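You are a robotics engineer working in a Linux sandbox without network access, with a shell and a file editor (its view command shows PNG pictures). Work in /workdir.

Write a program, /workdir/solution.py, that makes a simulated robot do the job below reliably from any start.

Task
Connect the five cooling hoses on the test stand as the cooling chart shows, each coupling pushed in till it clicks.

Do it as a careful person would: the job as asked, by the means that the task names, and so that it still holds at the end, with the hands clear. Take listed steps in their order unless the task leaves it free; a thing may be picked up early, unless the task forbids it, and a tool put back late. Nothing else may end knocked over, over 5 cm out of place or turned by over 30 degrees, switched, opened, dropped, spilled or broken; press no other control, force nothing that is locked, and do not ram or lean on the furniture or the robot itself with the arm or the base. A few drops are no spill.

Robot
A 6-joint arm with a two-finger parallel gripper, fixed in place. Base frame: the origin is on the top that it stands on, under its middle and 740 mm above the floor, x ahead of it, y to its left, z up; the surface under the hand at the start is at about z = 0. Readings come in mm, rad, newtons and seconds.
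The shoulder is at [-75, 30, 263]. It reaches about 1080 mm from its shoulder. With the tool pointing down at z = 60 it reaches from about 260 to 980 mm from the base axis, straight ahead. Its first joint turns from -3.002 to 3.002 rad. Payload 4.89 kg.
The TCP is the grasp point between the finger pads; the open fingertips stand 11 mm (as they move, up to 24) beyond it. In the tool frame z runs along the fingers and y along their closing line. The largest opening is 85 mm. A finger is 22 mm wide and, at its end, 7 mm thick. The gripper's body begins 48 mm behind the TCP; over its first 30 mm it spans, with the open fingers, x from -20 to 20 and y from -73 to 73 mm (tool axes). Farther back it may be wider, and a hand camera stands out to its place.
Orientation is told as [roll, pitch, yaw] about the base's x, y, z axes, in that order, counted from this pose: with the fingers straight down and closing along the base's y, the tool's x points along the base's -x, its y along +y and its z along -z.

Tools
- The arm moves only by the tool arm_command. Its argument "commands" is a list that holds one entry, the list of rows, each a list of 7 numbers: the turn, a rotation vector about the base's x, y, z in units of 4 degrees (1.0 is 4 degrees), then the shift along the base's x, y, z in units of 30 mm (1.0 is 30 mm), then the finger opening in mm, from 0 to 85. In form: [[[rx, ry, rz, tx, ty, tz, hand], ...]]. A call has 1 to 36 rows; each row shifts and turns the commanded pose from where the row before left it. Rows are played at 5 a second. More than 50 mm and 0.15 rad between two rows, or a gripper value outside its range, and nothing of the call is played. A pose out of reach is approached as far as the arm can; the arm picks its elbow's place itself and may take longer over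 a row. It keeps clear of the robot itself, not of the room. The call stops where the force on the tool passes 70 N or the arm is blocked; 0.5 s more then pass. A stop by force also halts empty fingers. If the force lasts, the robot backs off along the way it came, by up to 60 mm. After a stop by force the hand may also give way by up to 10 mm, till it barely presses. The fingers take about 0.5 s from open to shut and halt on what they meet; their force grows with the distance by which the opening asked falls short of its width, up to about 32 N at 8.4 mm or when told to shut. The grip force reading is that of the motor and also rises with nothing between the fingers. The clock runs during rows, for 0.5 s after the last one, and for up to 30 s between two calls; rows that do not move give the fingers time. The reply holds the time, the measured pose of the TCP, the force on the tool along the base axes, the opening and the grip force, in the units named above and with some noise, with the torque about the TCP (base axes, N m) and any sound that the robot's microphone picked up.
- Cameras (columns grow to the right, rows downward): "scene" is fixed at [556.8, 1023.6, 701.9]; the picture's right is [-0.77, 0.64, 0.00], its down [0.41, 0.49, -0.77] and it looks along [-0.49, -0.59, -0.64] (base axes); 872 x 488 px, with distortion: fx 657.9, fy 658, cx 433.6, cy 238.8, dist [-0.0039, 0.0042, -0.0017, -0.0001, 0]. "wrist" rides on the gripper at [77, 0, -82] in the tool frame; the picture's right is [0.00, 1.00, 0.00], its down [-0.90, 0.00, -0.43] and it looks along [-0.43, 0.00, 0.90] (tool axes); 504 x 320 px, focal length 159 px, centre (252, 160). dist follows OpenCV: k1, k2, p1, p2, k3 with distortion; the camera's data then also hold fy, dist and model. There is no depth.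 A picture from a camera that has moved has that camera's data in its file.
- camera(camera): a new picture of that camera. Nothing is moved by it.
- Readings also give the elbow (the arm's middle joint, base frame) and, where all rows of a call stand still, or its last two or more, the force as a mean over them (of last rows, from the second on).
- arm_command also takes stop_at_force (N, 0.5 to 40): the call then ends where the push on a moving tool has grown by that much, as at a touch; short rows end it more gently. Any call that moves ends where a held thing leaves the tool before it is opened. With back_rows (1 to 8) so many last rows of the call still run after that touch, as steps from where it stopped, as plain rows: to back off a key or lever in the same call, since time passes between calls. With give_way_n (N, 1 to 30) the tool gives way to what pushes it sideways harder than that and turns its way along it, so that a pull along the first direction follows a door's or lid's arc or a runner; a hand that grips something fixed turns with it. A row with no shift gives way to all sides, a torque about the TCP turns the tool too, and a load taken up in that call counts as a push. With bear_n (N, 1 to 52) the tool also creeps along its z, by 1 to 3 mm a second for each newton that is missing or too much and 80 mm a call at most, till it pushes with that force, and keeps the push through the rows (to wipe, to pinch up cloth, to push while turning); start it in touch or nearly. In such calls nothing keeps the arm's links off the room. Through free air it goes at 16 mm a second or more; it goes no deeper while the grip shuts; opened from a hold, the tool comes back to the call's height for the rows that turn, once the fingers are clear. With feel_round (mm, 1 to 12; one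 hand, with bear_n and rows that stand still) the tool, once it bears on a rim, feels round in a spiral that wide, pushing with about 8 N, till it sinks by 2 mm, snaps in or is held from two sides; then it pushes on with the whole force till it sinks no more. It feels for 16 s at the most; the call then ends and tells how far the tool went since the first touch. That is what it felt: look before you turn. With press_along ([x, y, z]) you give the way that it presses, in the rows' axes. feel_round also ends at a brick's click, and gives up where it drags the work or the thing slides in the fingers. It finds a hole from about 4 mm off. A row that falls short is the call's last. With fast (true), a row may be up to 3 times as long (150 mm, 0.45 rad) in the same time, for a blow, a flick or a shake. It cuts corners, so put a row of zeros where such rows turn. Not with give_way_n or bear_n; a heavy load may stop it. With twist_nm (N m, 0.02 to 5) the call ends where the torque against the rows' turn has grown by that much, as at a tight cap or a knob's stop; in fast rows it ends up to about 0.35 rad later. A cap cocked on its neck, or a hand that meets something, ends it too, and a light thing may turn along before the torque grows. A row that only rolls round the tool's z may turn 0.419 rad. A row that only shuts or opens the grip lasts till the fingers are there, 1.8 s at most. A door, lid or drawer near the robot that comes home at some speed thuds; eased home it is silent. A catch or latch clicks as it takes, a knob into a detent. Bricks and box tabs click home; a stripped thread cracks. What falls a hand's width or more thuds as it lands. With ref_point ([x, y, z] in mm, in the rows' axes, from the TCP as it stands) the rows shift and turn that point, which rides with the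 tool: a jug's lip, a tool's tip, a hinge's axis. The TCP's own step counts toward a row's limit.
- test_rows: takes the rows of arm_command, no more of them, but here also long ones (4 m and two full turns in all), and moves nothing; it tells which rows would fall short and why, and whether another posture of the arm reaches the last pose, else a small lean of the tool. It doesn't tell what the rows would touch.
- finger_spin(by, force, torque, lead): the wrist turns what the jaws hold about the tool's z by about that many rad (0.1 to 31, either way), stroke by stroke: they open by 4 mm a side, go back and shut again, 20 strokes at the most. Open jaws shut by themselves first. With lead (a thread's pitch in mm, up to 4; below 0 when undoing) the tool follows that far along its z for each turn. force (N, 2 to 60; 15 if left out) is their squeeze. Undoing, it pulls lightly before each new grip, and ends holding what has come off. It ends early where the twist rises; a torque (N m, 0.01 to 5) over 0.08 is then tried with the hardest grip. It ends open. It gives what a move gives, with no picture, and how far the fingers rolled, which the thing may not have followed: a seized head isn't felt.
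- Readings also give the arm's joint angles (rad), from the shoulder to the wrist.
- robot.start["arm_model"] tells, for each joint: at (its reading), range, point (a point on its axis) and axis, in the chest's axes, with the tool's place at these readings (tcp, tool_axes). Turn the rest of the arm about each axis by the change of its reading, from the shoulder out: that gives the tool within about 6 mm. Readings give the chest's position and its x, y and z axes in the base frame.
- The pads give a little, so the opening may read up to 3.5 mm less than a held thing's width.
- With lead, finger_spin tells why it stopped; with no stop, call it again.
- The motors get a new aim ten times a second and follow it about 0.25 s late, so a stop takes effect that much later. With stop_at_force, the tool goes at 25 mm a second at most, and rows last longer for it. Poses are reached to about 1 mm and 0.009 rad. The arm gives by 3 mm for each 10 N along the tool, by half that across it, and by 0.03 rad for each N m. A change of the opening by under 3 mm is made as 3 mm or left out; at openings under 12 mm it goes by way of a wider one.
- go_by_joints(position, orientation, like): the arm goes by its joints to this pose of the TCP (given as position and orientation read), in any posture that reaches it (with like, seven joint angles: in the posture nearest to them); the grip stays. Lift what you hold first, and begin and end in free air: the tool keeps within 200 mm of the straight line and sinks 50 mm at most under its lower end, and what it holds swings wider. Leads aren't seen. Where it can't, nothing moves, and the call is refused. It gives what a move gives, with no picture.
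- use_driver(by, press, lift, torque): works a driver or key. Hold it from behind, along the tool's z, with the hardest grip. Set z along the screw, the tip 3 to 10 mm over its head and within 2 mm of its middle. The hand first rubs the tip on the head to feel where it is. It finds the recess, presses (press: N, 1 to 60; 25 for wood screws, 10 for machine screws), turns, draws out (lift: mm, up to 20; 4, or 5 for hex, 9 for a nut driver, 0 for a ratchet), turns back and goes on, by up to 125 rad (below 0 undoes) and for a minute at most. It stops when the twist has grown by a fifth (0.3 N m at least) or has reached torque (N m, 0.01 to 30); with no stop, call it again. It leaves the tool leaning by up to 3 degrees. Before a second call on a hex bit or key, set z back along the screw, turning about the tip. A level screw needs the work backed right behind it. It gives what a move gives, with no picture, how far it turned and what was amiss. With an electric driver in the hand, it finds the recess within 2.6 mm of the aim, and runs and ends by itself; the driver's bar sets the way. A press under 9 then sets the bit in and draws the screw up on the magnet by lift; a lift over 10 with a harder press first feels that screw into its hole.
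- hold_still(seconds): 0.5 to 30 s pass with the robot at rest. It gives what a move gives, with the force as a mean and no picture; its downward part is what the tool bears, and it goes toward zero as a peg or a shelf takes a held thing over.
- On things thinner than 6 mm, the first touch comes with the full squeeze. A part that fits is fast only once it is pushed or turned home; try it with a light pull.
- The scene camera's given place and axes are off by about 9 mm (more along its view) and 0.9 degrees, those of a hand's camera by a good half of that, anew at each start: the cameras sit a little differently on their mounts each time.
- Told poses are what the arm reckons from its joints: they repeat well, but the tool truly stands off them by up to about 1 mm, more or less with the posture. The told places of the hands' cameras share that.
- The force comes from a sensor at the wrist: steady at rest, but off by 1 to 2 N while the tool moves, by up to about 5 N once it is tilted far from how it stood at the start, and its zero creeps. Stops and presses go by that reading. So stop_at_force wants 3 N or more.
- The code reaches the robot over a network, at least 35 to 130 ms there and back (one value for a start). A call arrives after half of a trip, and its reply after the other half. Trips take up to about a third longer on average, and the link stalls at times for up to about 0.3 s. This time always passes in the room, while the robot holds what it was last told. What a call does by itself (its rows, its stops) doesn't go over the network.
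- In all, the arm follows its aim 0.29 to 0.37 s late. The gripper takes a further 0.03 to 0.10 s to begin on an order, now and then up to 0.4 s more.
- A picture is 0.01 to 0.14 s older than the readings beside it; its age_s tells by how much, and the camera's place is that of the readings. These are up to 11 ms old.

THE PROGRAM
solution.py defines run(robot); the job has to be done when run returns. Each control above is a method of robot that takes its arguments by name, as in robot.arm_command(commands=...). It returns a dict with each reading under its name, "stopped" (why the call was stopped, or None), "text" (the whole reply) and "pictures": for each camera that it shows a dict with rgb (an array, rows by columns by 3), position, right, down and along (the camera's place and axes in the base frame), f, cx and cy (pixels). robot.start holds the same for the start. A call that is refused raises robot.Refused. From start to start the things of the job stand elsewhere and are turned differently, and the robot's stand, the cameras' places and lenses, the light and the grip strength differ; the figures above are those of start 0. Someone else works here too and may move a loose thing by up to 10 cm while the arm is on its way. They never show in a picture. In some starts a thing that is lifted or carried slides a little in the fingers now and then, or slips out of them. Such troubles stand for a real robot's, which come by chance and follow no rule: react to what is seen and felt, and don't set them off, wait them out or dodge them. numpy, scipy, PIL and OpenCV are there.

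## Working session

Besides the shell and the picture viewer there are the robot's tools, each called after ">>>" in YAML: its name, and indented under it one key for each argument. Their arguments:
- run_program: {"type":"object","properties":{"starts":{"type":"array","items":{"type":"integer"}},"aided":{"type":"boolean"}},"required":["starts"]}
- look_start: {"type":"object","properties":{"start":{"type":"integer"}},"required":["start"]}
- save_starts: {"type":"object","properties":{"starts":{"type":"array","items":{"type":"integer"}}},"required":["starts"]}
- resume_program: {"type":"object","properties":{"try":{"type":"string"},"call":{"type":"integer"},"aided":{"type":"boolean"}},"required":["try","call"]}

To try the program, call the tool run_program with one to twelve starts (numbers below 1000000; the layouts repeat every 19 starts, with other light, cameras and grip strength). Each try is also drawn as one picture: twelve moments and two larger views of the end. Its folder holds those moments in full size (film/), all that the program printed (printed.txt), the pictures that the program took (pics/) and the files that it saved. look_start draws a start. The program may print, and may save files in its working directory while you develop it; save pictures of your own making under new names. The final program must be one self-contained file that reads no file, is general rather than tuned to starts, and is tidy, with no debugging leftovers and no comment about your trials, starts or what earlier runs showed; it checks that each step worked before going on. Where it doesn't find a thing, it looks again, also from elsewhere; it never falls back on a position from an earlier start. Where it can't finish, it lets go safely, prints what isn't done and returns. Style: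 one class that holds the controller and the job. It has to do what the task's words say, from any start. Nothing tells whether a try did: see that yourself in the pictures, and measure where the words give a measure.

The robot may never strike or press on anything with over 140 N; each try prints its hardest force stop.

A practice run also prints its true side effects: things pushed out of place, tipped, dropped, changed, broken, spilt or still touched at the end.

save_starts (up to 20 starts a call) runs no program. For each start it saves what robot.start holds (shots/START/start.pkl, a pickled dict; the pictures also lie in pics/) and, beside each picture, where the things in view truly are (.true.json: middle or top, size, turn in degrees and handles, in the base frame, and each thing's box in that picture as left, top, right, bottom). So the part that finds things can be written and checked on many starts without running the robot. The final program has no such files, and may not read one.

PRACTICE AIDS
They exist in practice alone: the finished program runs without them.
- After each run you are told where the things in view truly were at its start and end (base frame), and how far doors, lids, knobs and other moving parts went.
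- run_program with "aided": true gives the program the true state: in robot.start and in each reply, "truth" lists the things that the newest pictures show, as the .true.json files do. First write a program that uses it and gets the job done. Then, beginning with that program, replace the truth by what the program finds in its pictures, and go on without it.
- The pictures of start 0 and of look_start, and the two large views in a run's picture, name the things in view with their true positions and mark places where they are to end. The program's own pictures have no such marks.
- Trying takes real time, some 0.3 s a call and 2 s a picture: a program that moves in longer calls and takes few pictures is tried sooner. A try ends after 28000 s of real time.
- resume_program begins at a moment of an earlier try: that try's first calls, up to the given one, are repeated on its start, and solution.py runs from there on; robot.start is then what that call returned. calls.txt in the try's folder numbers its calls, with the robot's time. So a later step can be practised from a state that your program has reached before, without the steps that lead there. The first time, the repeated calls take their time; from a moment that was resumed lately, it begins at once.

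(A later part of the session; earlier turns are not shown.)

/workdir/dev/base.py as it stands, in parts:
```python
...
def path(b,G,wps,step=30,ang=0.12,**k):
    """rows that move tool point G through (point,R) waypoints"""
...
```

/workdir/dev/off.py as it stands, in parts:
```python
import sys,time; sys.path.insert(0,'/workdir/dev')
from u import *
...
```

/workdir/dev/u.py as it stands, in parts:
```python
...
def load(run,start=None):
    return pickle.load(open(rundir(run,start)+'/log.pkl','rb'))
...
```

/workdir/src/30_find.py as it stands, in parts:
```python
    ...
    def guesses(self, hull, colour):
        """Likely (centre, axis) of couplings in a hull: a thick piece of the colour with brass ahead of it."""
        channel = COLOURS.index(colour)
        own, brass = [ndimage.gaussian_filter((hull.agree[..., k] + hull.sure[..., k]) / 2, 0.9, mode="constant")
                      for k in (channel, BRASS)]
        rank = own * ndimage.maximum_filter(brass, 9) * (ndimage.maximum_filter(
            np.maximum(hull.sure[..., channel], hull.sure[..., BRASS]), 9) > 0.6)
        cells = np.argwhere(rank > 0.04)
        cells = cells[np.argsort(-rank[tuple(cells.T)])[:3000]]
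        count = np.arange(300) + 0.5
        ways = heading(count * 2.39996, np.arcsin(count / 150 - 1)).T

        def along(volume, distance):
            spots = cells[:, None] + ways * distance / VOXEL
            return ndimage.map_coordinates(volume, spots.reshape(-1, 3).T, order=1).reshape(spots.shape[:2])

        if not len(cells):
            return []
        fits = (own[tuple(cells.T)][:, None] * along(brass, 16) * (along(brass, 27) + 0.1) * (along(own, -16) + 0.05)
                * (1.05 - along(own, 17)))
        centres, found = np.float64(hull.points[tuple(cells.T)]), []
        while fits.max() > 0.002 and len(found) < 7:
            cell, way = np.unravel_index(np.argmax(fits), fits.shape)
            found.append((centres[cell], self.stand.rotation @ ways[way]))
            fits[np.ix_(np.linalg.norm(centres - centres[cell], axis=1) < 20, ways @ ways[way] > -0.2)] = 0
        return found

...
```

```bash
cd /workdir; ls runs; ls runs/009_start5 runs/009_start5/film; sed 's/np.float64//g; s/np.int64//g; s/array//g' runs/009_start5/printed.txt | cut -c1-260; sed -n 30,66p src/30_find.py
```

```text
002_start5
003_start5
004_start5
005_start5
006_start8
007_start0
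007_start10
007_start2
007_start4
007_start6
007_start7
008_start1
008_start11
008_start12
008_start13
008_start14
008_start15
008_start16
008_start17
008_start18
008_start3
008_start8
008_start9
009_start5
009_start9
runs/009_start5:
calls.txt
film
film.png
log.pkl
pics
printed.txt
solution.py

runs/009_start5/film:
00_0s.png
01_22s.png
02_39s.png
03_80s.png
04_96s.png
05_116s.png
06_123s.png
07_144s.png
08_197s.png
09_255s.png
10_328s.png
11_362s.png
[25] chart True True {'blue': [1, 4], 'yellow': [0, 2], 'green': [3, 6], 'white': [7, 8], 'red': [5, 9]} 
[43] ends [('green', 0.68, ([ 25., 129.,   7.])), ('blue', 0.67, ([408.,  84.,   7.])), ('green', 0.66, ([364., 123.,   7.])), ('white', 0.64, ([ 343., -131.,    9.])), ('red', 0.64, ([337., -73.,   7.])), ('yellow', 0.64, ([ 376., -164.,    9.])), ('blue', 0.
[43]  option green [ 25. 129.   7.] None 
[43]  option blue [408.  84.   7.] ((1.1), (6.1)) 
[43]  option green [364. 123.   7.] ((1.1), (6.1)) 
[43]  option white [ 343. -131.    9.] ((1.3), (2.3)) 
[43]  option red [337. -73.   7.] None 
[43]  option yellow [ 376. -164.    9.] ((3.5), (2.8)) 
[43]  option blue [69. 85.  7.] None 
[43]  option white [  75. -131.    9.] ((3.8), (3.8)) 
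[43]  option red [ -2. -82.   7.] None 
[43]  option yellow [  87. -164.    9.] ((3.3), (2.5)) 
[52] close green 0.78 [579.12 -78.01   7.36] tilt 88.48 0.8 [([213.0, -72.0, 7.0], 90), ([578.0, -77.0, 7.0], 90)]
[55] taken 1.08 6.29 32 86.0 4.5 14.5 [-0.62 -0.25  0.11] 
[61] hang [ 423.94 -310.47  435.35] [ 348.94 -310.53    0.  ] 111.35 [([300.0, -299.0, 178.0], 4), ([434.0, -314.0, 425.0], 51)]
[63] landed [ 148. -109.    0.] [([482.0, -279.0, 111.0], 2)]
[66] hover [ 482.85 -201.42   73.61] 14.5 [([482.0, -204.0, 72.0], 2)]
[67] touch -0.52 [0.1 0.8 2.4] 
[68] push -0.58 [-0.4  0.1 10.9]  14.5 
[69] push -0.57 [ 0.  -0.7 19.8]  14.5 
[70] push -0.48 [ 0.6 -0.3 28.8]  14.5 
[71] push 1.1 [ 1.3  0.5 29.5]  14.5 
[72] push 2.66 [ 1.2  0.2 31.3]  14.5 
[73] push 3.36 [ 1.4  1.7 39. ]  14.5 
[74] push 3.42 [ 0.5  1.  47.1]  14.5 
[75] eased 3.41 [ 1.2  1.2 15.9]  
Trying again: the green coupling did not click into INVERTER IN
[96] ends [('green', 0.69, ([333., 101.,   9.])), ('blue', 0.66, ([408.,  84.,   7.])), ('white', 0.64, ([ 343., -131.,    9.])), ('blue', 0.64, ([69., 85.,  7.])), ('red', 0.63, ([337., -73.,   7.])), ('yellow', 0.63, ([ 376., -164.,    9.])), ('white', 0.61,
[96]  option green [333. 101.   9.] ((17.2), (-8.5)) 
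[96]  option blue [408.  84.   7.] ((1.1), (22.9)) 
[96]  option white [ 343. -131.    9.] ((1.6), (6.0)) 
[96]  option blue [69. 85.  7.] None 
[96]  option red [337. -73.   7.] None 
[96]  option yellow [ 376. -164.    9.] ((3.1), (2.7)) 
[96]  option white [  75. -131.    9.] ((3.8), (3.8)) 
[96]  option red [ -2. -82.   7.] ((8.2), (13.2)) 
[96]  option yellow [  87. -164.    9.] ((3.7), (3.6)) 
[96]  option green [ 54. -63.  18.] None 
[105] close blue 0.73 [ 622.8  -116.82    7.42] tilt 88.72 0.74 [([257.0, -115.0, 7.0], 90), ([622.0, -116.0, 7.0], 90)]
[108] taken 1.08 20.07 32 86.0 4.5 14.5 [-0.51 -0.6   0.32] 
Trying again: the hand cannot get at WATER FLOW
[129] ends [('blue', 0.67, ([413.,  84.,   7.])), ('red', 0.65, ([337., -73.,   8.])), ('green', 0.65, ([325., 111.,  10.])), ('yellow', 0.64, ([ 376., -164.,    9.])), ('white', 0.64, ([ 343., -131.,    9.])), ('blue', 0.63, ([74., 85.,  7.])), ('green', 0.62
[129]  option blue [413.  84.   7.] ((1.1), (23.0)) 
[129]  option red [337. -73.   8.] None 
[129]  option green [325. 111.  10.] ((7.6), (-2.0)) 
[129]  option yellow [ 376. -164.    9.] ((3.6), (2.7)) 
[129]  option white [ 343. -131.    9.] ((1.2), (2.4)) 
[129]  option blue [74. 85.  7.] None 
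[129]  option green [ 56. -66.  16.] None 
[129]  option red [ -2. -82.   7.] None 
[129]  option yellow [  87. -164.    9.] ((3.2), (2.6)) 
[129]  option white [  75. -131.    9.] ((2.8), (3.2)) 
[138] close green 0.76 [533.59 -78.94   8.67] tilt 79.09 0.75 [([533.0, -79.0, 9.0], 83)]
Trying again: the fingers met something 4 mm before the green coupling
[160] ends [('blue', 0.65, ([413.,  84.,   7.])), ('green', 0.65, ([325., 111.,  10.])), ('white', 0.65, ([ 343., -131.,    9.])), ('yellow', 0.64, ([ 376., -164.,    9.])), ('red', 0.64, ([337., -74.,   8.])), ('green', 0.64, ([ 56., -66.,  16.])), ('blue', 0
[160]  option blue [413.  84.   7.] ((1.4), (20.6)) 
[160]  option green [325. 111.  10.] ((7.5), (-1.9)) 
[160]  option white [ 343. -131.    9.] ((1.2), (2.4)) 
[160]  option yellow [ 376. -164.    9.] ((3.4), (2.9)) 
[160]  option red [337. -74.   8.] None 
[160]  option green [ 56. -66.  16.] None 
[160]  option blue [74. 85.  7.] None 
[160]  option red [ -2. -83.   7.] None 
[160]  option yellow [  87. -164.    9.] ((2.9), (2.8)) 
[160]  option white [  75. -131.    9.] ((3.8), (3.9)) 
[169] close white 0.63 [ 558.38 -331.6     7.95] tilt 89.06 0.72 [([558.0, -331.0, 7.0], 90)]
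[172] taken 1.82 2.86 32 80.0 2.2 14.5 [ 0.27 -0.47  0.48] 
Trying again: carrying ended early (stopped in row 24: the arm was blocked (upper arm on something outside); the commanded pose is now the measured one)
[178] end {} 
        enter, leave = np.minimum(low, high), np.maximum(low, high)
        enter = np.maximum(np.maximum(enter[..., 0], enter[..., 1]), enter[..., 2])
        leave = np.minimum(np.minimum(leave[..., 0], leave[..., 1]), leave[..., 2])
        return np.where((enter < leave) & (enter > 0), enter, np.inf)

    def backdrop(self, view):
        """How far each pixel sees, whether it would show the bare bench, and whether it would show a block."""
        columns, rows = np.meshgrid(*[np.arange(size) for size in view.free.shape[::-1]])
        pixels = (np.dstack([columns, rows]) - view.centre) / view.focal
        view.rays = np.float32(np.dstack([pixels, np.ones_like(rows)]) @ view.rotation.T)
        origin, rays = self.on_stand(view.position), view.rays @ np.float32(self.stand.rotation)
        parts = [self.box_depth(origin, rays, box) for box in STAND_BOXES]
        fixed = parts + [self.box_depth(view.position, view.rays, box) for box in MOUNT_BOXES]
        if self.chart is not None:
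            frame = turn(UP * self.chart[2]) @ turn([self.chart[3], 0, 0])
            fixed.append(self.box_depth((view.position - (*self.chart[:2], 4)) @ frame, view.rays @ np.float32(frame),
                                        (-CHART_SIZE[0] / 2 - 6, CHART_SIZE[0] / 2 + 6, -4, CHART_SIZE[1] + 9, -4, 0)))
        depth = np.min(fixed, axis=0)
        bench = np.isfinite(self.box_depth(origin, rays, (*BENCH[:2], self.edge, BENCH[3], -1, 0))) & np.isinf(depth)
        blocks = np.isfinite(np.min([parts[k] for k in WARM_PARTS], axis=0))
        charted = np.isfinite(fixed[-1]) & (self.chart is not None)
        grow = np.ones((5, 5), np.uint8)
        return (np.float32(np.minimum(depth, 5000)), cv2.erode(np.float32(bench), grow),
                cv2.dilate(np.float32(blocks), grow), cv2.dilate(np.float32(charted), grow))

    def classify(self, view):
        """Works out how much each pixel looks like each hose and like brass, and where the backdrop does too."""
        if view.maps is not None:
            return
        view.depth, bench, blocks, charted = self.backdrop(view)
        rgb = cv2.GaussianBlur(view.rgb * np.float32(self.balance), (0, 0), 0.6)
        total = rgb.sum(2) + 15
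        redness, warmth = (rgb[..., 0] - rgb[..., 1]) / total, (rgb[..., 1] - rgb[..., 2]) / total
        bare = (bench * view.free > 0) & (warmth > 0.02) & (warmth < 0.11)
        level, tint = (np.median(total[bare]), np.median(warmth[bare])) if bare.sum() > 500 else (380, 0.06)
        light = total / level
        warm = ramp(warmth - 0.6 * np.maximum(redness - 0.1, 0), 0.10, 0.17) * ramp(redness, -0.10, -0.05)
```

```bash
cd /workdir; sed 's/np.float64//g; s/np.int64//g; s/array//g' runs/009_start9/printed.txt | cut -c1-220
```

```text
[25] chart True True {'blue': [1, 4], 'yellow': [0, 2], 'green': [3, 6], 'white': [7, 8], 'red': [5, 9]} 
[43] ends [('green', 0.75, ([417., 106.,   7.])), ('green', 0.69, ([ 80., 104.,   8.])), ('white', 0.65, ([ 364., -166.,    8.])), ('blue', 0.65, ([354.,  81.,   7.])), ('yellow', 0.63, ([ 293., -177.,    8.])), ('red', 
[43]  option green [417. 106.   7.] ((1.2), (13.6)) 
[43]  option green [ 80. 104.   8.] None 
[43]  option white [ 364. -166.    8.] ((0.5), (19.6)) 
[43]  option blue [354.  81.   7.] None 
[43]  option yellow [ 293. -177.    8.] ((11.9), (-6.0)) 
[43]  option red [ 39. -93.   7.] ((2.3), (20.4)) 
[43]  option red [377. -85.   7.] ((6.6), (20.1)) 
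[43]  option white [  96. -148.    8.] ((3.7), (2.2)) 
[43]  option blue [14. 70.  7.] None 
[43]  option yellow [   5. -168.    8.] ((0.4), (20.4)) 
[52] close green 0.79 [632.49 -94.58   7.13] tilt 89.48 0.81 [([267.0, -96.0, 7.0], 90), ([632.0, -94.0, 7.0], 90)]
[55] taken 1.08 14.3 32 86.0 3.2 14.4 [-0.16 -0.35  0.06] 
[60] hang [ 440.04 -322.52  411.  ] [ 365.04 -322.53    0.  ] 87.0 [([310.0, -314.0, 156.0], 5), ([450.0, -323.0, 402.0], 51)]
[62] landed [ 164. -121.    0.] [([483.0, -277.0, 113.0], 1)]
[65] hover [ 483.01 -201.51   73.47] 14.4 [([483.0, -202.0, 73.0], 1)]
[66] touch 3.67 [-0.2  0.8  1.1] 
[67] push 4.73 [0.1 4.  7.3]  14.4 
[68] push 6.81 [-2.5  3.3  4.9]  14.4 
[69] push 7.99 [1.3 2.5 9.4]  14.4 
[70] push 8.79 [-0.6  1.  14.7]  14.4 
[71] push 12.03 [-0.2  1.2  9.5] heard: snap 14.4 
[72] eased 12.11 [0.1 1.  5.2] heard: snap 
[84] free end [('green', 0.49, ([109., -76.,  25.]), ([-0.02, -0.73, -0.68]))] [([310.0, -288.0, 17.0], 48), ([483.0, -201.0, 56.0], 0)]
[93] close green 0.67 [ 309.72 -288.27   15.99] tilt 45.81 0.64 [([310.0, -288.0, 17.0], 48), ([483.0, -201.0, 56.0], 0)]
[96] taken 0.38 5.49 32 74.0 8.0 14.1 [-0.53 -0.31 -0.01] 
[102] hover [ 337.01 -201.54   73.47] 14.1 [([336.0, -201.0, 75.0], 3), ([483.0, -201.0, 56.0], 0)]
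[103] touch 3.72 [2.4 2.  1.9] 
[104] push 4.89 [0.6 0.7 5.7]  14.1 
[105] push 7.3 [0.9 1.2 4.9]  14.1 
[106] push 8.28 [0.3 0.8 9.3]  14.1 
[107] push 9.14 [ 0.8  0.6 13.2]  14.1 
[108] push 9.91 [ 0.6  0.3 17.7]  14.1 
[109] push 14.04 [ 0.6 -0.2 11. ] heard: snap 14.1 
[110] eased 14.06 [0.6 0.2 4. ] heard: snap 
[130] ends [('red', 0.69, ([377., -86.,   7.])), ('white', 0.65, ([ 364., -166.,    8.])), ('yellow', 0.64, ([ 293., -177.,    8.])), ('white', 0.62, ([  96., -148.,    8.])), ('red', 0.59, ([ 39., -93.,   8.])), ('yello
[130]  option red [377. -86.   7.] ((3.9), (21.1)) 
[130]  option white [ 364. -166.    8.] ((1.1), (4.2)) 
[130]  option yellow [ 293. -177.    8.] ((11.6), (-5.8)) 
[130]  option white [  96. -148.    8.] ((3.0), (2.9)) 
[130]  option red [ 39. -93.   8.] ((1.2), (19.9)) 
[130]  option yellow [   5. -168.    8.] ((0.4), (22.8)) 
[130]  option blue [354.  80.   7.] None 
[130]  option blue [14. 70.  7.] None 
[139] close red 0.69 [ 225.91 -294.1     6.91] tilt 88.93 0.74 [([227.0, -294.0, 7.0], 90), ([592.0, -286.0, 7.0], 90)]
[142] taken 1.97 20.89 32 86.0 3.2 14.4 [ 0.16  0.51 -0.36] 
Trying again: the hand cannot get at WATER RETURN
[163] ends [('red', 0.7, ([373., -86.,   8.])), ('white', 0.65, ([ 364., -166.,    8.])), ('yellow', 0.63, ([ 293., -177.,    8.])), ('white', 0.6, ([  96., -148.,    8.])), ('red', 0.59, ([ 35., -95.,   8.])), ('yellow'
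[163]  option red [373. -86.   8.] ((3.9), (20.2)) 
[163]  option white [ 364. -166.    8.] ((1.1), (19.9)) 
[163]  option yellow [ 293. -177.    8.] ((11.6), (-3.0)) 
[163]  option white [  96. -148.    8.] ((3.3), (2.6)) 
[163]  option red [ 35. -95.   8.] ((1.1), (20.6)) 
[163]  option yellow [   5. -168.    8.] ((0.4), (22.8)) 
[163]  option blue [14. 70.  7.] None 
[163]  option blue [353.  80.   7.] None 
[172] close red 0.77 [ 588.04 -286.13    7.28] tilt 89.83 0.75 [([222.0, -296.0, 7.0], 90), ([587.0, -286.0, 7.0], 90)]
[175] taken 3.86 21.17 32 86.0 3.2 14.4 [-0.6  -0.93 -0.55] 
[180] hang [ 568.04 -316.49  357.71] [ 493.04 -316.5     0.  ] 33.71 [([443.0, -304.0, 100.0], 3), ([578.0, -318.0, 350.0], 51)]
[182] landed [ 292. -115.    0.] [([445.0, -280.0, 22.0], 20), ([618.0, -279.0, 113.0], 1)]
[185] hover [ 619.01 -201.47   73.47] 14.4 [([444.0, -274.0, 19.0], 37), ([618.0, -204.0, 74.0], 1)]
[186] touch 0.51 [0.7 0.1 1.1] 
[187] push 0.53 [0.4 0.  8.3]  14.4 
[188] push 0.49 [-0.7 -2.3 15.8]  14.4 
[189] push 0.57 [-0.9  0.4 24.2]  14.4 
[190] push 2.03 [ 0.5  0.3 27.1]  14.4 
[191] push 3.35 [ 2.4  2.5 28.4]  14.4 
[192] push 3.49 [-0.6  1.4 36.9]  14.4 
[193] push 3.5 [-1.5  2.2 44.8]  14.1 
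[194] eased 3.49 [ 2.  -0.5 16.3]  
Trying again: the red coupling did not click into METER OUT
[215] ends [('white', 0.65, ([ 364., -166.,    8.])), ('yellow', 0.64, ([ 293., -177.,    8.])), ('red', 0.62, ([493.,  65.,  10.])), ('red', 0.61, ([206., -76.,  20.])), ('white', 0.58, ([  96., -148.,    8.])), ('yello
[215]  option white [ 364. -166.    8.] ((1.1), (20.1)) 
[215]  option yellow [ 293. -177.    8.] ((11.8), (-5.9)) 
[215]  option red [493.  65.  10.] ((0.4), (19.9)) 
[215]  option red [206. -76.  20.] ((2.4), (2.7)) 
[215]  option white [  96. -148.    8.] ((6.3), (1.9)) 
[215]  option yellow [   5. -168.    8.] ((1.1), (23.0)) 
[215]  option blue [14. 70.  7.] None 
[215]  option blue [353.  80.   7.] None 
[224] close red 0.76 [ 708.06 -134.54    8.06] tilt 81.7 0.73 [([398.0, -284.0, 14.0], 59), ([707.0, -134.0, 9.0], 81)]
[227] taken 0.44 20.77 32 80.0 6.0 14.4 [ 0.22 -0.86  0.03] 
[232] hang [ 568.04 -316.49  411.  ] [ 493.04 -316.5     0.  ] 87.0 [([578.0, -318.0, 404.0], 51)]
[234] landed [ 292. -115.    0.] [([448.0, -309.0, 23.0], 3), ([619.0, -278.0, 114.0], 1)]
[237] hover [ 619.01 -201.47   73.47] 14.1 [([447.0, -297.0, 20.0], 35), ([620.0, -203.0, 75.0], 1)]
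[238] touch 1.87 [ 0.   0.4 -0.1] 
[239] push 3.01 [0.  2.3 2. ]  14.4 
[240] push 4.21 [0.1 1.1 4.4]  14.4 
[241] push 5.58 [0.2 0.7 8.9]  14.4 
[242] push 7.58 [0.1 0.9 8.9]  14.4 
[243] push 8.13 [-0.1  0.6 13.3]  14.4 
[244] push 8.6 [-0.2  0.7 17.5]  14.1 
[245] push 9.35 [-0.1  0.7 22.9]  14.1 
[246] push 9.82 [-0.4  1.4 27.4]  14.1 
[247] push 11.32 [-0.4  1.7 29.6]  14.1 
[248] push 15.5 [ 0.5  1.4 21.7] heard: snap 14.1 
[249] eased 15.57 [-0.3  1.2 12.9] heard: snap 
[261] free end [('red', 0.74, ([243., -84.,  27.]), ([ 0.11, -0.69, -0.72]))] [([445.0, -294.0, 18.0], 43), ([619.0, -201.0, 55.0], 2)]
[270] close red 0.7 [ 445.3  -294.83   16.82] tilt 41.67 0.72 [([445.0, -294.0, 18.0], 43), ([619.0, -201.0, 55.0], 2)]
[273] taken 0.5 20.89 32 80.0 8.0 14.4 [-0.33  0.04  0.76] 
[279] hover [ 431.01 -201.52   73.47] 14.1 [([431.0, -201.0, 75.0], 2), ([619.0, -201.0, 55.0], 1)]
[280] touch 4.63 [-0.3 -0.1  2.5] 
[281] push 5.1 [-0.4  0.   7.5]  14.1 
[282] push 7.79 [-0.2 -0.1  7.2]  14.1 
[283] push 8.55 [0.1 1.2 9.6]  14.1 
[284] push 9.03 [ 0.4  0.6 15.7]  14.1 
[285] push 11.3 [-0.1 -0.2 10.5]  14.1 
[286] push 13.8 [ 0.   0.2 15.4] heard: snap 14.1 
[287] eased 13.86 [0.1 0.4 6.7] heard: snap 
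[307] ends [('white', 0.65, ([ 364., -166.,    8.])), ('yellow', 0.63, ([ 293., -177.,    8.])), ('white', 0.61, ([  96., -148.,    9.])), ('yellow', 0.56, ([   5., -168.,    8.])), ('blue', 0.53, ([353.,  80.,   7.])), 
[307]  option white [ 364. -166.    8.] ((0.5), (19.7)) 
[307]  option yellow [ 293. -177.    8.] ((11.9), (-5.0)) 
[307]  option white [  96. -148.    9.] ((5.6), (1.5)) 
[307]  option yellow [   5. -168.    8.] ((0.4), (22.1)) 
[307]  option blue [353.  80.   7.] None 
[307]  option blue [14. 70.  7.] None 
[316] close white 0.73 [ 578.89 -368.77    7.42] tilt 88.21 0.73 [([284.0, -346.0, 7.0], 90), ([578.0, -368.0, 7.0], 90)]
[319] taken 1.08 20.07 32 86.0 4.5 14.4 [ 0.83 -0.41 -0.44] 
[324] hang [ 582.04 -316.48  297.87] [ 507.04 -316.5     0.  ] 43.87 [([446.0, -300.0, 122.0], 10), ([591.0, -317.0, 291.0], 50)]
[326] landed [ 306. -115.    0.] [([577.0, -277.0, 115.0], 2)]
[329] hover [ 577.01 -201.48   73.47] 14.4 [([577.0, -202.0, 75.0], 2)]
[330] touch 5.05 [-0.4  0.6  1.5] 
[331] push 5.68 [-0.1  4.4  7.1]  14.4 
[332] push 7.84 [-1.   2.3  5.2]  14.4 
[333] push 9.02 [-1.6  2.1 10.1]  14.4 
[334] push 9.88 [-2.   1.9 14.1]  14.4 
[335] push 10.21 [-1.3  2.1 18.7]  14.4 
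[336] push 14.3 [0.2 0.3 9.9] heard: snap 14.4 
[337] eased 14.24 [ 0.9 -0.2  4.3] heard: snap 
[349] free end [('white', 0.64, ([208., -57.,  36.]), ([-0.46, -0.16, -0.87]))] [([403.0, -259.0, 22.0], 36), ([577.0, -201.0, 55.0], 1)]
[358] close white 0.61 [ 402.68 -259.7    22.77] tilt 29.75 0.62 [([403.0, -259.0, 22.0], 36), ([577.0, -201.0, 55.0], 1)]
[361] taken 1.69 14.14 32 80.0 8.0 14.4 [ 0.15 -0.03  0.61] 
[367] hover [ 525.01 -201.5    73.47] 14.4 [([525.0, -201.0, 73.0], 7), ([577.0, -201.0, 55.0], 1)]
[368] touch 2.73 [0.  0.4 2.1] 
[369] push 3.07 [-0.1  0.4  7.7]  14.1 
[370] push 5.4 [0.1 0.5 6.2]  14.1 
[371] push 5.63 [ 0.2  0.4 15.3]  14.1 
[372] push 5.88 [ 0.3  0.4 18.4]  14.1 
[373] push 6.96 [-0.1  0.7 23.4]  14.1 
[374] push 8.11 [ 0.2  0.5 26.8]  14.1 
[375] push 9.33 [ 1.4 -0.2 26.8]  14.1 
[376] push 14.2 [-0.5 -2.9 20.1] heard: snap 14.1 
[377] eased 14.15 [-0.7 -2.3  8.8] heard: snap 
[397] ends [('yellow', 0.63, ([ 293., -177.,    7.])), ('yellow', 0.56, ([   5., -168.,    8.])), ('blue', 0.49, ([14., 70.,  7.])), ('blue', 0.48, ([354.,  80.,   7.]))] {'blue': 0, 'yellow': 0} 
[397]  option yellow [ 293. -177.    7.] ((1.1), (20.0)) 
[397]  option yellow [   5. -168.    8.] ((0.4), (22.4)) 
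[397]  option blue [14. 70.  7.] None 
[397]  option blue [354.  80.   7.] None 
[406] close yellow 0.55 [ 191.33 -368.48    7.23] tilt 87.58 0.49 [([193.0, -368.0, 7.0], 90)]
[409] taken 1.08 23.19 32 86.0 4.5 14.4 [-0.07 -0.16 -0.04] 
Trying again: the hand cannot get at UPPER OUT
[430] ends [('yellow', 0.62, ([ 289., -177.,    7.])), ('yellow', 0.52, ([   0., -181.,    8.])), ('blue', 0.51, ([14., 70.,  7.])), ('blue', 0.48, ([354.,  80.,   7.]))] {'blue': 0, 'yellow': 0} 
[430]  option yellow [ 289. -177.    7.] ((1.1), (20.0)) 
[430]  option yellow [   0. -181.    8.] ((0.4), (22.6)) 
[430]  option blue [14. 70.  7.] None 
[430]  option blue [354.  80.   7.] None 
[439] close yellow 0.67 [ 504.25 -378.27    7.12] tilt 89.51 0.66 [([503.0, -378.0, 7.0], 90)]
[442] taken 1.08 20.65 32 86.0 3.2 14.4 [ 0.15 -0.89 -0.43] 
Trying again: the hand cannot get at LOWER IN
[446] end {6: 'green', 3: 'green', 9: 'red', 5: 'red', 8: 'white', 7: 'white'} 
```

View /workdir/start0/pics/000_scene.png

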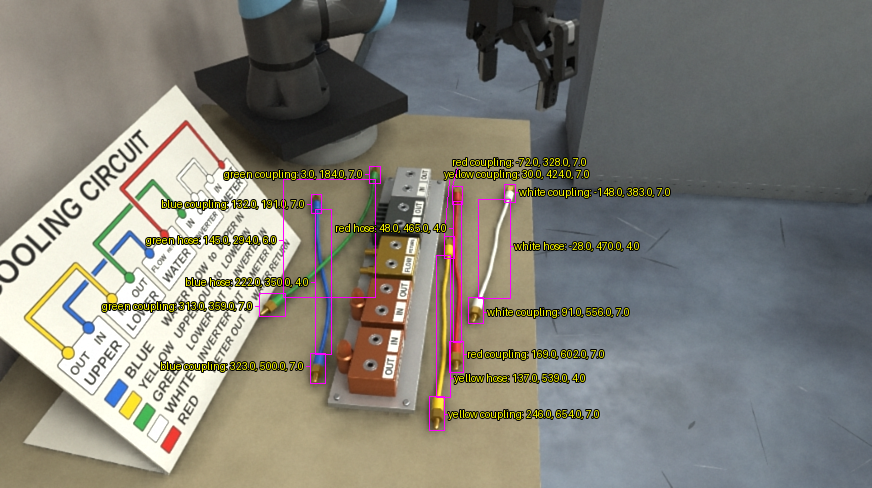

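```bash
cd /workdir; cat > dev/d1.py <<'E'
import sys; sys.path.insert(0,'/workdir/dev')
from u import *
np.set_printoptions(precision=2, suppress=True, linewidth=200)
for st,rng in ((5,list(range(108,114))+list(range(172,178))),(9,list(range(142,147))+list(range(409,414))+list(range(442,446)))):
    L=load(9,st)
    for o in L:
        if o.get('_n') in rng:
            print(st,o['_n'],o['_call'],repr(o['text'][:420]))
E
python3 dev/d1.py
```

```text
5 108 arm_command "time: 202.9\nposition: [604.4, -116.2, 26.5]\norientation: [-0.058, -0.047, 0.0]\nforce: [0.8, 0.0, 0.3]\nmean force: [0.49, 0.2, 0.34]\ntorque: [0.0, 0.11, -0.01]\nwidth: 14.5\ngrasp_force: 35.8\njoint angles: [-0.438, 0.618, 0.0, 2.047, 2.731, 1.602, -0.438]\nelbow: [286.0, -98.2, 609.0]\njoints allow a turn about the tool's z of: [3.491, -2.618]\nchest position: [0.1, -0.0, 263.1]\nchest axes: [[1.0, 0.0, 0.0], [0.0, 1.0, 0.0"
5 109 arm_command "time: 204.7\nposition: [605.0, -115.0, 65.6]\norientation: [-0.056, -0.047, 0.0]\nforce: [0.3, -0.2, -0.3]\ntorque: [0.04, 0.06, -0.03]\nwidth: 14.5\ngrasp_force: 36.1\njoint angles: [-0.436, 0.529, 0.0, 2.04, 2.635, 1.602, -0.436]\nelbow: [256.8, -84.0, 630.1]\njoints allow a turn about the tool's z of: [3.491, -2.618]\nchest position: [0.1, -0.0, 263.1]\nchest axes: [[1.0, 0.0, 0.0], [0.0, 1.0, 0.0], [0.0, 0.0, 1.0]]"
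5 110 arm_command "time: 206.2\nposition: [605.0, -115.1, 65.6]\norientation: [-0.058, -0.047, 0.0]\nforce: [0.2, 0.0, -0.2]\nmean force: [0.36, 0.05, -0.26]\ntorque: [0.01, 0.03, -0.03]\nwidth: 25.7\ngrasp_force: 0.0\njoint angles: [-0.436, 0.529, 0.0, 2.04, 2.635, 1.602, -0.436]\nelbow: [256.8, -84.0, 630.1]\njoints allow a turn about the tool's z of: [3.491, -2.618]\nchest position: [0.1, -0.0, 263.1]\nchest axes: [[1.0, 0.0, 0.0], [0.0, 1.0, 0"
5 111 arm_command "time: 208.1\nposition: [601.8, -110.5, 141.1]\norientation: [-0.058, -0.047, 0.0]\nforce: [0.0, 0.1, -0.1]\ntorque: [-0.03, -0.01, -0.02]\nwidth: 25.7\ngrasp_force: 0.1\njoint angles: [-0.431, 0.367, 0.0, 2.014, 2.449, 1.602, -0.431]\nelbow: [200.9, -56.7, 660.2]\njoints allow a turn about the tool's z of: [3.491, -2.618]\nchest position: [0.1, -0.0, 263.1]\nchest axes: [[1.0, 0.0, 0.0], [0.0, 1.0, 0.0], [0.0, 0.0, 1.0]]"
5 112 test_rows 'every row is in reach'
5 113 arm_command "time: 212.2\nposition: [530.9, -419.5, 131.3]\norientation: [0.002, 0.56, -1.569]\nforce: [1.0, 0.8, 0.9]\ntorque: [-0.12, 0.07, 0.07]\nwidth: 85.1\ngrasp_force: 0.1\njoint angles: [-1.047, 0.728, 0.0, 1.367, 1.597, 1.302, 0.452]\nelbow: [206.9, -241.2, 580.1]\njoints allow a turn about the tool's z of: [2.618, -3.491]\nchest position: [0.1, -0.0, 263.1]\nchest axes: [[1.0, -0.0001, 0.0], [0.0001, 1.0, 0.0], [0.0, 0.0, 1.0]]"
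5 172 arm_command "time: 344.4\nposition: [538.4, -331.0, 28.0]\norientation: [-0.059, -0.157, 0.012]\nforce: [0.5, -0.2, 0.5]\nmean force: [0.51, 0.33, 0.53]\ntorque: [-0.03, 0.03, -0.02]\nwidth: 14.5\ngrasp_force: 35.3\njoint angles: [-0.873, 0.641, 0.0, 2.044, 2.831, 1.489, -0.874]\nelbow: [229.1, -190.1, 604.0]\njoints allow a turn about the tool's z of: [3.84, -2.094]\nchest position: [0.1, -0.0, 263.1]\nchest axes: [[1.0, 0.0, 0.0], [0.0, 1."
5 173 arm_command "time: 346.2\nposition: [538.6, -329.6, 68.1]\norientation: [-0.059, -0.155, 0.012]\nforce: [0.4, 0.3, -0.3]\ntorque: [-0.05, 0.08, -0.03]\nwidth: 14.5\ngrasp_force: 35.9\njoint angles: [-0.871, 0.546, 0.0, 2.044, 2.735, 1.489, -0.874]\nelbow: [207.9, -165.1, 625.9]\njoints allow a turn about the tool's z of: [3.84, -2.094]\nchest position: [0.1, -0.0, 263.1]\nchest axes: [[1.0, 0.0, 0.0], [0.0, 1.0, 0.0], [0.0, 0.0, 1.0]]"
5 174 test_rows 'every row is in reach'
5 175 arm_command "time: 352.7\nposition: [426.9, -143.8, 336.1]\norientation: [-0.016, -0.175, 0.0]\nforce: [0.6, 0.4, -0.4]\ntorque: [-0.05, 0.05, -0.01]\nwidth: 14.5\ngrasp_force: 35.5\njoint angles: [-0.796, -0.363, 0.0, 2.189, 1.96, 1.457, -0.787]\nelbow: [-41.0, 112.9, 660.0]\njoints allow a turn about the tool's z of: [3.84, -2.269]\nthe upper arm leant on something, up to 36 N\nchest position: [0.1, -0.0, 263.1]\nchest axes: [[1.0, 0.0, 0."
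5 176 arm_command "time: 353.7\nposition: [426.9, -143.8, 336.0]\norientation: [-0.016, -0.175, 0.0]\nforce: [0.7, 0.9, -0.2]\nmean force: [0.7, 0.76, -0.25]\ntorque: [-0.12, 0.09, -0.01]\nwidth: 26.1\ngrasp_force: 0.0\njoint angles: [-0.796, -0.363, 0.0, 2.19, 1.96, 1.457, -0.787]\nelbow: [-41.0, 112.9, 660.0]\njoints allow a turn about the tool's z of: [3.84, -2.269]\nchest position: [0.1, -0.0, 263.1]\nchest axes: [[1.0, 0.0, 0.0], [0.0, 1.0, 0"
5 177 arm_command "time: 356.0\nposition: [423.4, -155.9, 354.5]\norientation: [-0.009, -0.169, 0.0]\nforce: [0.7, 0.4, 0.2]\ntorque: [-0.04, 0.1, -0.02]\nwidth: 26.1\ngrasp_force: 0.0\njoint angles: [-0.831, -0.367, 0.0, 2.14, 1.894, 1.452, -0.822]\nelbow: [-36.9, 117.1, 660.1]\njoints allow a turn about the tool's z of: [3.84, -2.094]\nthe upper arm leant on something, up to 126 N\nchest position: [0.1, -0.0, 263.1]\nchest axes: [[1.0, 0.0, 0.0]"
9 142 arm_command "time: 232.9\nposition: [244.1, -295.2, 26.5]\norientation: [-0.08, -0.056, -3.133]\nforce: [-0.3, -0.8, 0.8]\nmean force: [-0.27, -0.62, 0.7]\ntorque: [0.1, -0.02, 0.02]\nwidth: 14.4\ngrasp_force: 35.5\njoint angles: [-1.379, 0.379, 0.0, 2.532, 2.82, 1.611, 1.759]\nelbow: [97.1, -152.9, 657.9]\njoints allow a turn about the tool's z of: [1.222, -4.712]\nchest position: [-0.2, 0.0, 262.8]\nchest axes: [[1.0, 0.0, 0.0], [0.0, 1.0,"
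9 143 arm_command "time: 234.8\nposition: [243.8, -296.7, 67.1]\norientation: [-0.08, -0.056, -3.133]\nforce: [-0.1, -0.6, -0.7]\ntorque: [0.08, 0.0, 0.02]\nwidth: 14.4\ngrasp_force: 36.2\njoint angles: [-1.381, 0.223, 0.0, 2.515, 2.648, 1.611, 1.758]\nelbow: [85.1, -91.0, 677.9]\njoints allow a turn about the tool's z of: [1.222, -4.712]\nchest position: [-0.2, 0.0, 262.8]\nchest axes: [[1.0, 0.0, 0.0], [0.0, 1.0, 0.0], [0.0, 0.0, 1.0]]"
9 144 arm_command "time: 236.2\nposition: [243.8, -296.7, 67.0]\norientation: [-0.08, -0.056, -3.133]\nforce: [-0.2, -0.4, -0.5]\nmean force: [0.02, -0.4, -0.47]\ntorque: [0.06, -0.01, 0.02]\nwidth: 26.0\ngrasp_force: 0.0\njoint angles: [-1.381, 0.223, 0.0, 2.515, 2.649, 1.611, 1.758]\nelbow: [85.1, -91.0, 677.0]\njoints allow a turn about the tool's z of: [1.222, -4.712]\nchest position: [-0.2, 0.0, 262.8]\nchest axes: [[1.0, 0.0, 0.0], [0.0, 1.0"
9 145 arm_command "time: 237.8\nposition: [247.5, -302.4, 141.7]\norientation: [-0.079, -0.056, -3.133]\nforce: [-0.3, -0.4, -0.4]\ntorque: [0.06, -0.03, 0.02]\nwidth: 26.0\ngrasp_force: 0.0\njoint angles: [-1.374, -0.003, 0.0, 2.431, 2.34, 1.609, 1.765]\nelbow: [67.0, 2.6, 688.0]\njoints allow a turn about the tool's z of: [1.222, -4.712]\nchest position: [-0.2, 0.0, 262.8]\nchest axes: [[1.0, 0.0, 0.0], [0.0, 1.0, 0.0], [0.0, 0.0, 1.0]]"
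9 146 test_rows 'every row is in reach'
9 409 arm_command "time: 626.0\nposition: [208.8, -368.0, 26.3]\norientation: [0.057, -0.026, 3.113]\nforce: [0.0, -0.3, 0.7]\nmean force: [-0.15, -0.4, 0.59]\ntorque: [0.05, 0.0, 0.02]\nwidth: 14.4\ngrasp_force: 35.9\njoint angles: [-1.511, 0.447, 0.0, 2.491, 2.991, 1.602, 1.656]\nelbow: [78.0, -183.0, 646.1]\njoints allow a turn about the tool's z of: [1.396, -4.712]\nchest position: [-0.2, 0.0, 262.8]\nchest axes: [[1.0, 0.0, 0.0], [0.0, 1.0, 0"
9 410 arm_command "time: 627.9\nposition: [208.1, -367.0, 66.1]\norientation: [0.057, -0.026, 3.113]\nforce: [0.1, -0.4, -0.3]\ntorque: [0.06, -0.01, 0.0]\nwidth: 14.4\ngrasp_force: 35.7\njoint angles: [-1.513, 0.297, 0.0, 2.487, 2.838, 1.602, 1.655]\nelbow: [73.8, -124.1, 669.1]\njoints allow a turn about the tool's z of: [1.396, -4.712]\nchest position: [-0.2, 0.0, 262.8]\nchest axes: [[1.0, 0.0, 0.0], [0.0, 1.0, 0.0], [0.0, 0.0, 1.0]]"
9 411 arm_command "time: 629.1\nposition: [208.1, -367.1, 66.1]\norientation: [0.057, -0.026, 3.113]\nforce: [0.0, -0.2, -0.1]\nmean force: [0.02, -0.32, -0.02]\ntorque: [0.03, -0.01, 0.01]\nwidth: 25.6\ngrasp_force: 0.0\njoint angles: [-1.513, 0.298, 0.0, 2.487, 2.84, 1.602, 1.655]\nelbow: [73.8, -124.1, 669.1]\njoints allow a turn about the tool's z of: [1.396, -4.712]\nchest position: [-0.2, 0.0, 262.8]\nchest axes: [[1.0, 0.0, 0.0], [0.0, 1.0,"
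9 412 arm_command "time: 630.9\nposition: [210.3, -362.1, 141.1]\norientation: [0.057, -0.026, 3.113]\nforce: [0.1, -0.7, 0.1]\ntorque: [0.11, 0.01, 0.01]\nwidth: 25.6\ngrasp_force: 0.0\njoint angles: [-1.506, 0.044, 0.0, 2.442, 2.541, 1.602, 1.662]\nelbow: [68.1, -18.1, 687.9]\njoints allow a turn about the tool's z of: [1.396, -4.712]\nchest position: [-0.2, 0.0, 262.8]\nchest axes: [[1.0, 0.0, 0.0], [0.0, 1.0, 0.0], [0.0, 0.0, 1.0]]"
9 413 test_rows 'every row is in reach'
9 442 arm_command "time: 676.1\nposition: [486.2, -377.6, 26.5]\norientation: [-0.063, -0.061, -0.017]\nforce: [-0.1, -0.4, 0.5]\nmean force: [-0.27, -0.23, 0.71]\ntorque: [0.07, -0.01, 0.03]\nwidth: 14.4\ngrasp_force: 36.1\njoint angles: [-0.969, 0.63, 0.0, 2.03, 2.747, 1.557, -0.948]\nelbow: [207.9, -201.9, 606.0]\njoints allow a turn about the tool's z of: [4.014, -2.094]\nchest position: [-0.2, 0.0, 262.8]\nchest axes: [[1.0, 0.0, 0.0], [0.0, "
9 443 arm_command "time: 678.0\nposition: [486.3, -375.7, 66.8]\norientation: [-0.063, -0.061, -0.017]\nforce: [-0.1, -0.3, -0.5]\ntorque: [0.06, -0.01, 0.01]\nwidth: 14.4\ngrasp_force: 35.5\njoint angles: [-0.967, 0.538, 0.0, 2.03, 2.653, 1.557, -0.946]\nelbow: [189.2, -175.2, 628.1]\njoints allow a turn about the tool's z of: [4.014, -2.094]\nchest position: [-0.2, 0.0, 262.8]\nchest axes: [[1.0, 0.0, 0.0], [0.0, 1.0, 0.0], [0.0, 0.0, 1.0]]"
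9 444 arm_command "time: 679.3\nposition: [486.3, -375.7, 66.8]\norientation: [-0.063, -0.061, -0.017]\nforce: [-0.3, -0.8, -0.3]\nmean force: [-0.07, -0.55, -0.17]\ntorque: [0.12, -0.05, 0.02]\nwidth: 25.6\ngrasp_force: 0.1\njoint angles: [-0.967, 0.538, 0.0, 2.03, 2.653, 1.557, -0.946]\nelbow: [189.2, -175.2, 628.1]\njoints allow a turn about the tool's z of: [4.014, -2.094]\nchest position: [-0.2, 0.0, 262.8]\nchest axes: [[1.0, 0.0, 0.0], [0.0"
9 445 arm_command "time: 681.2\nposition: [481.9, -372.1, 141.5]\norientation: [-0.063, -0.063, -0.017]\nforce: [-0.4, -0.4, 0.0]\ntorque: [0.06, -0.06, 0.03]\nwidth: 25.6\ngrasp_force: 0.1\njoint angles: [-0.969, 0.374, 0.0, 2.011, 2.471, 1.557, -0.949]\nelbow: [154.1, -124.1, 659.2]\njoints allow a turn about the tool's z of: [4.014, -2.094]\nchest position: [-0.2, 0.0, 262.8]\nchest axes: [[1.0, 0.0, 0.0], [0.0, 1.0, 0.0], [0.0, 0.0, 1.0]]"
```

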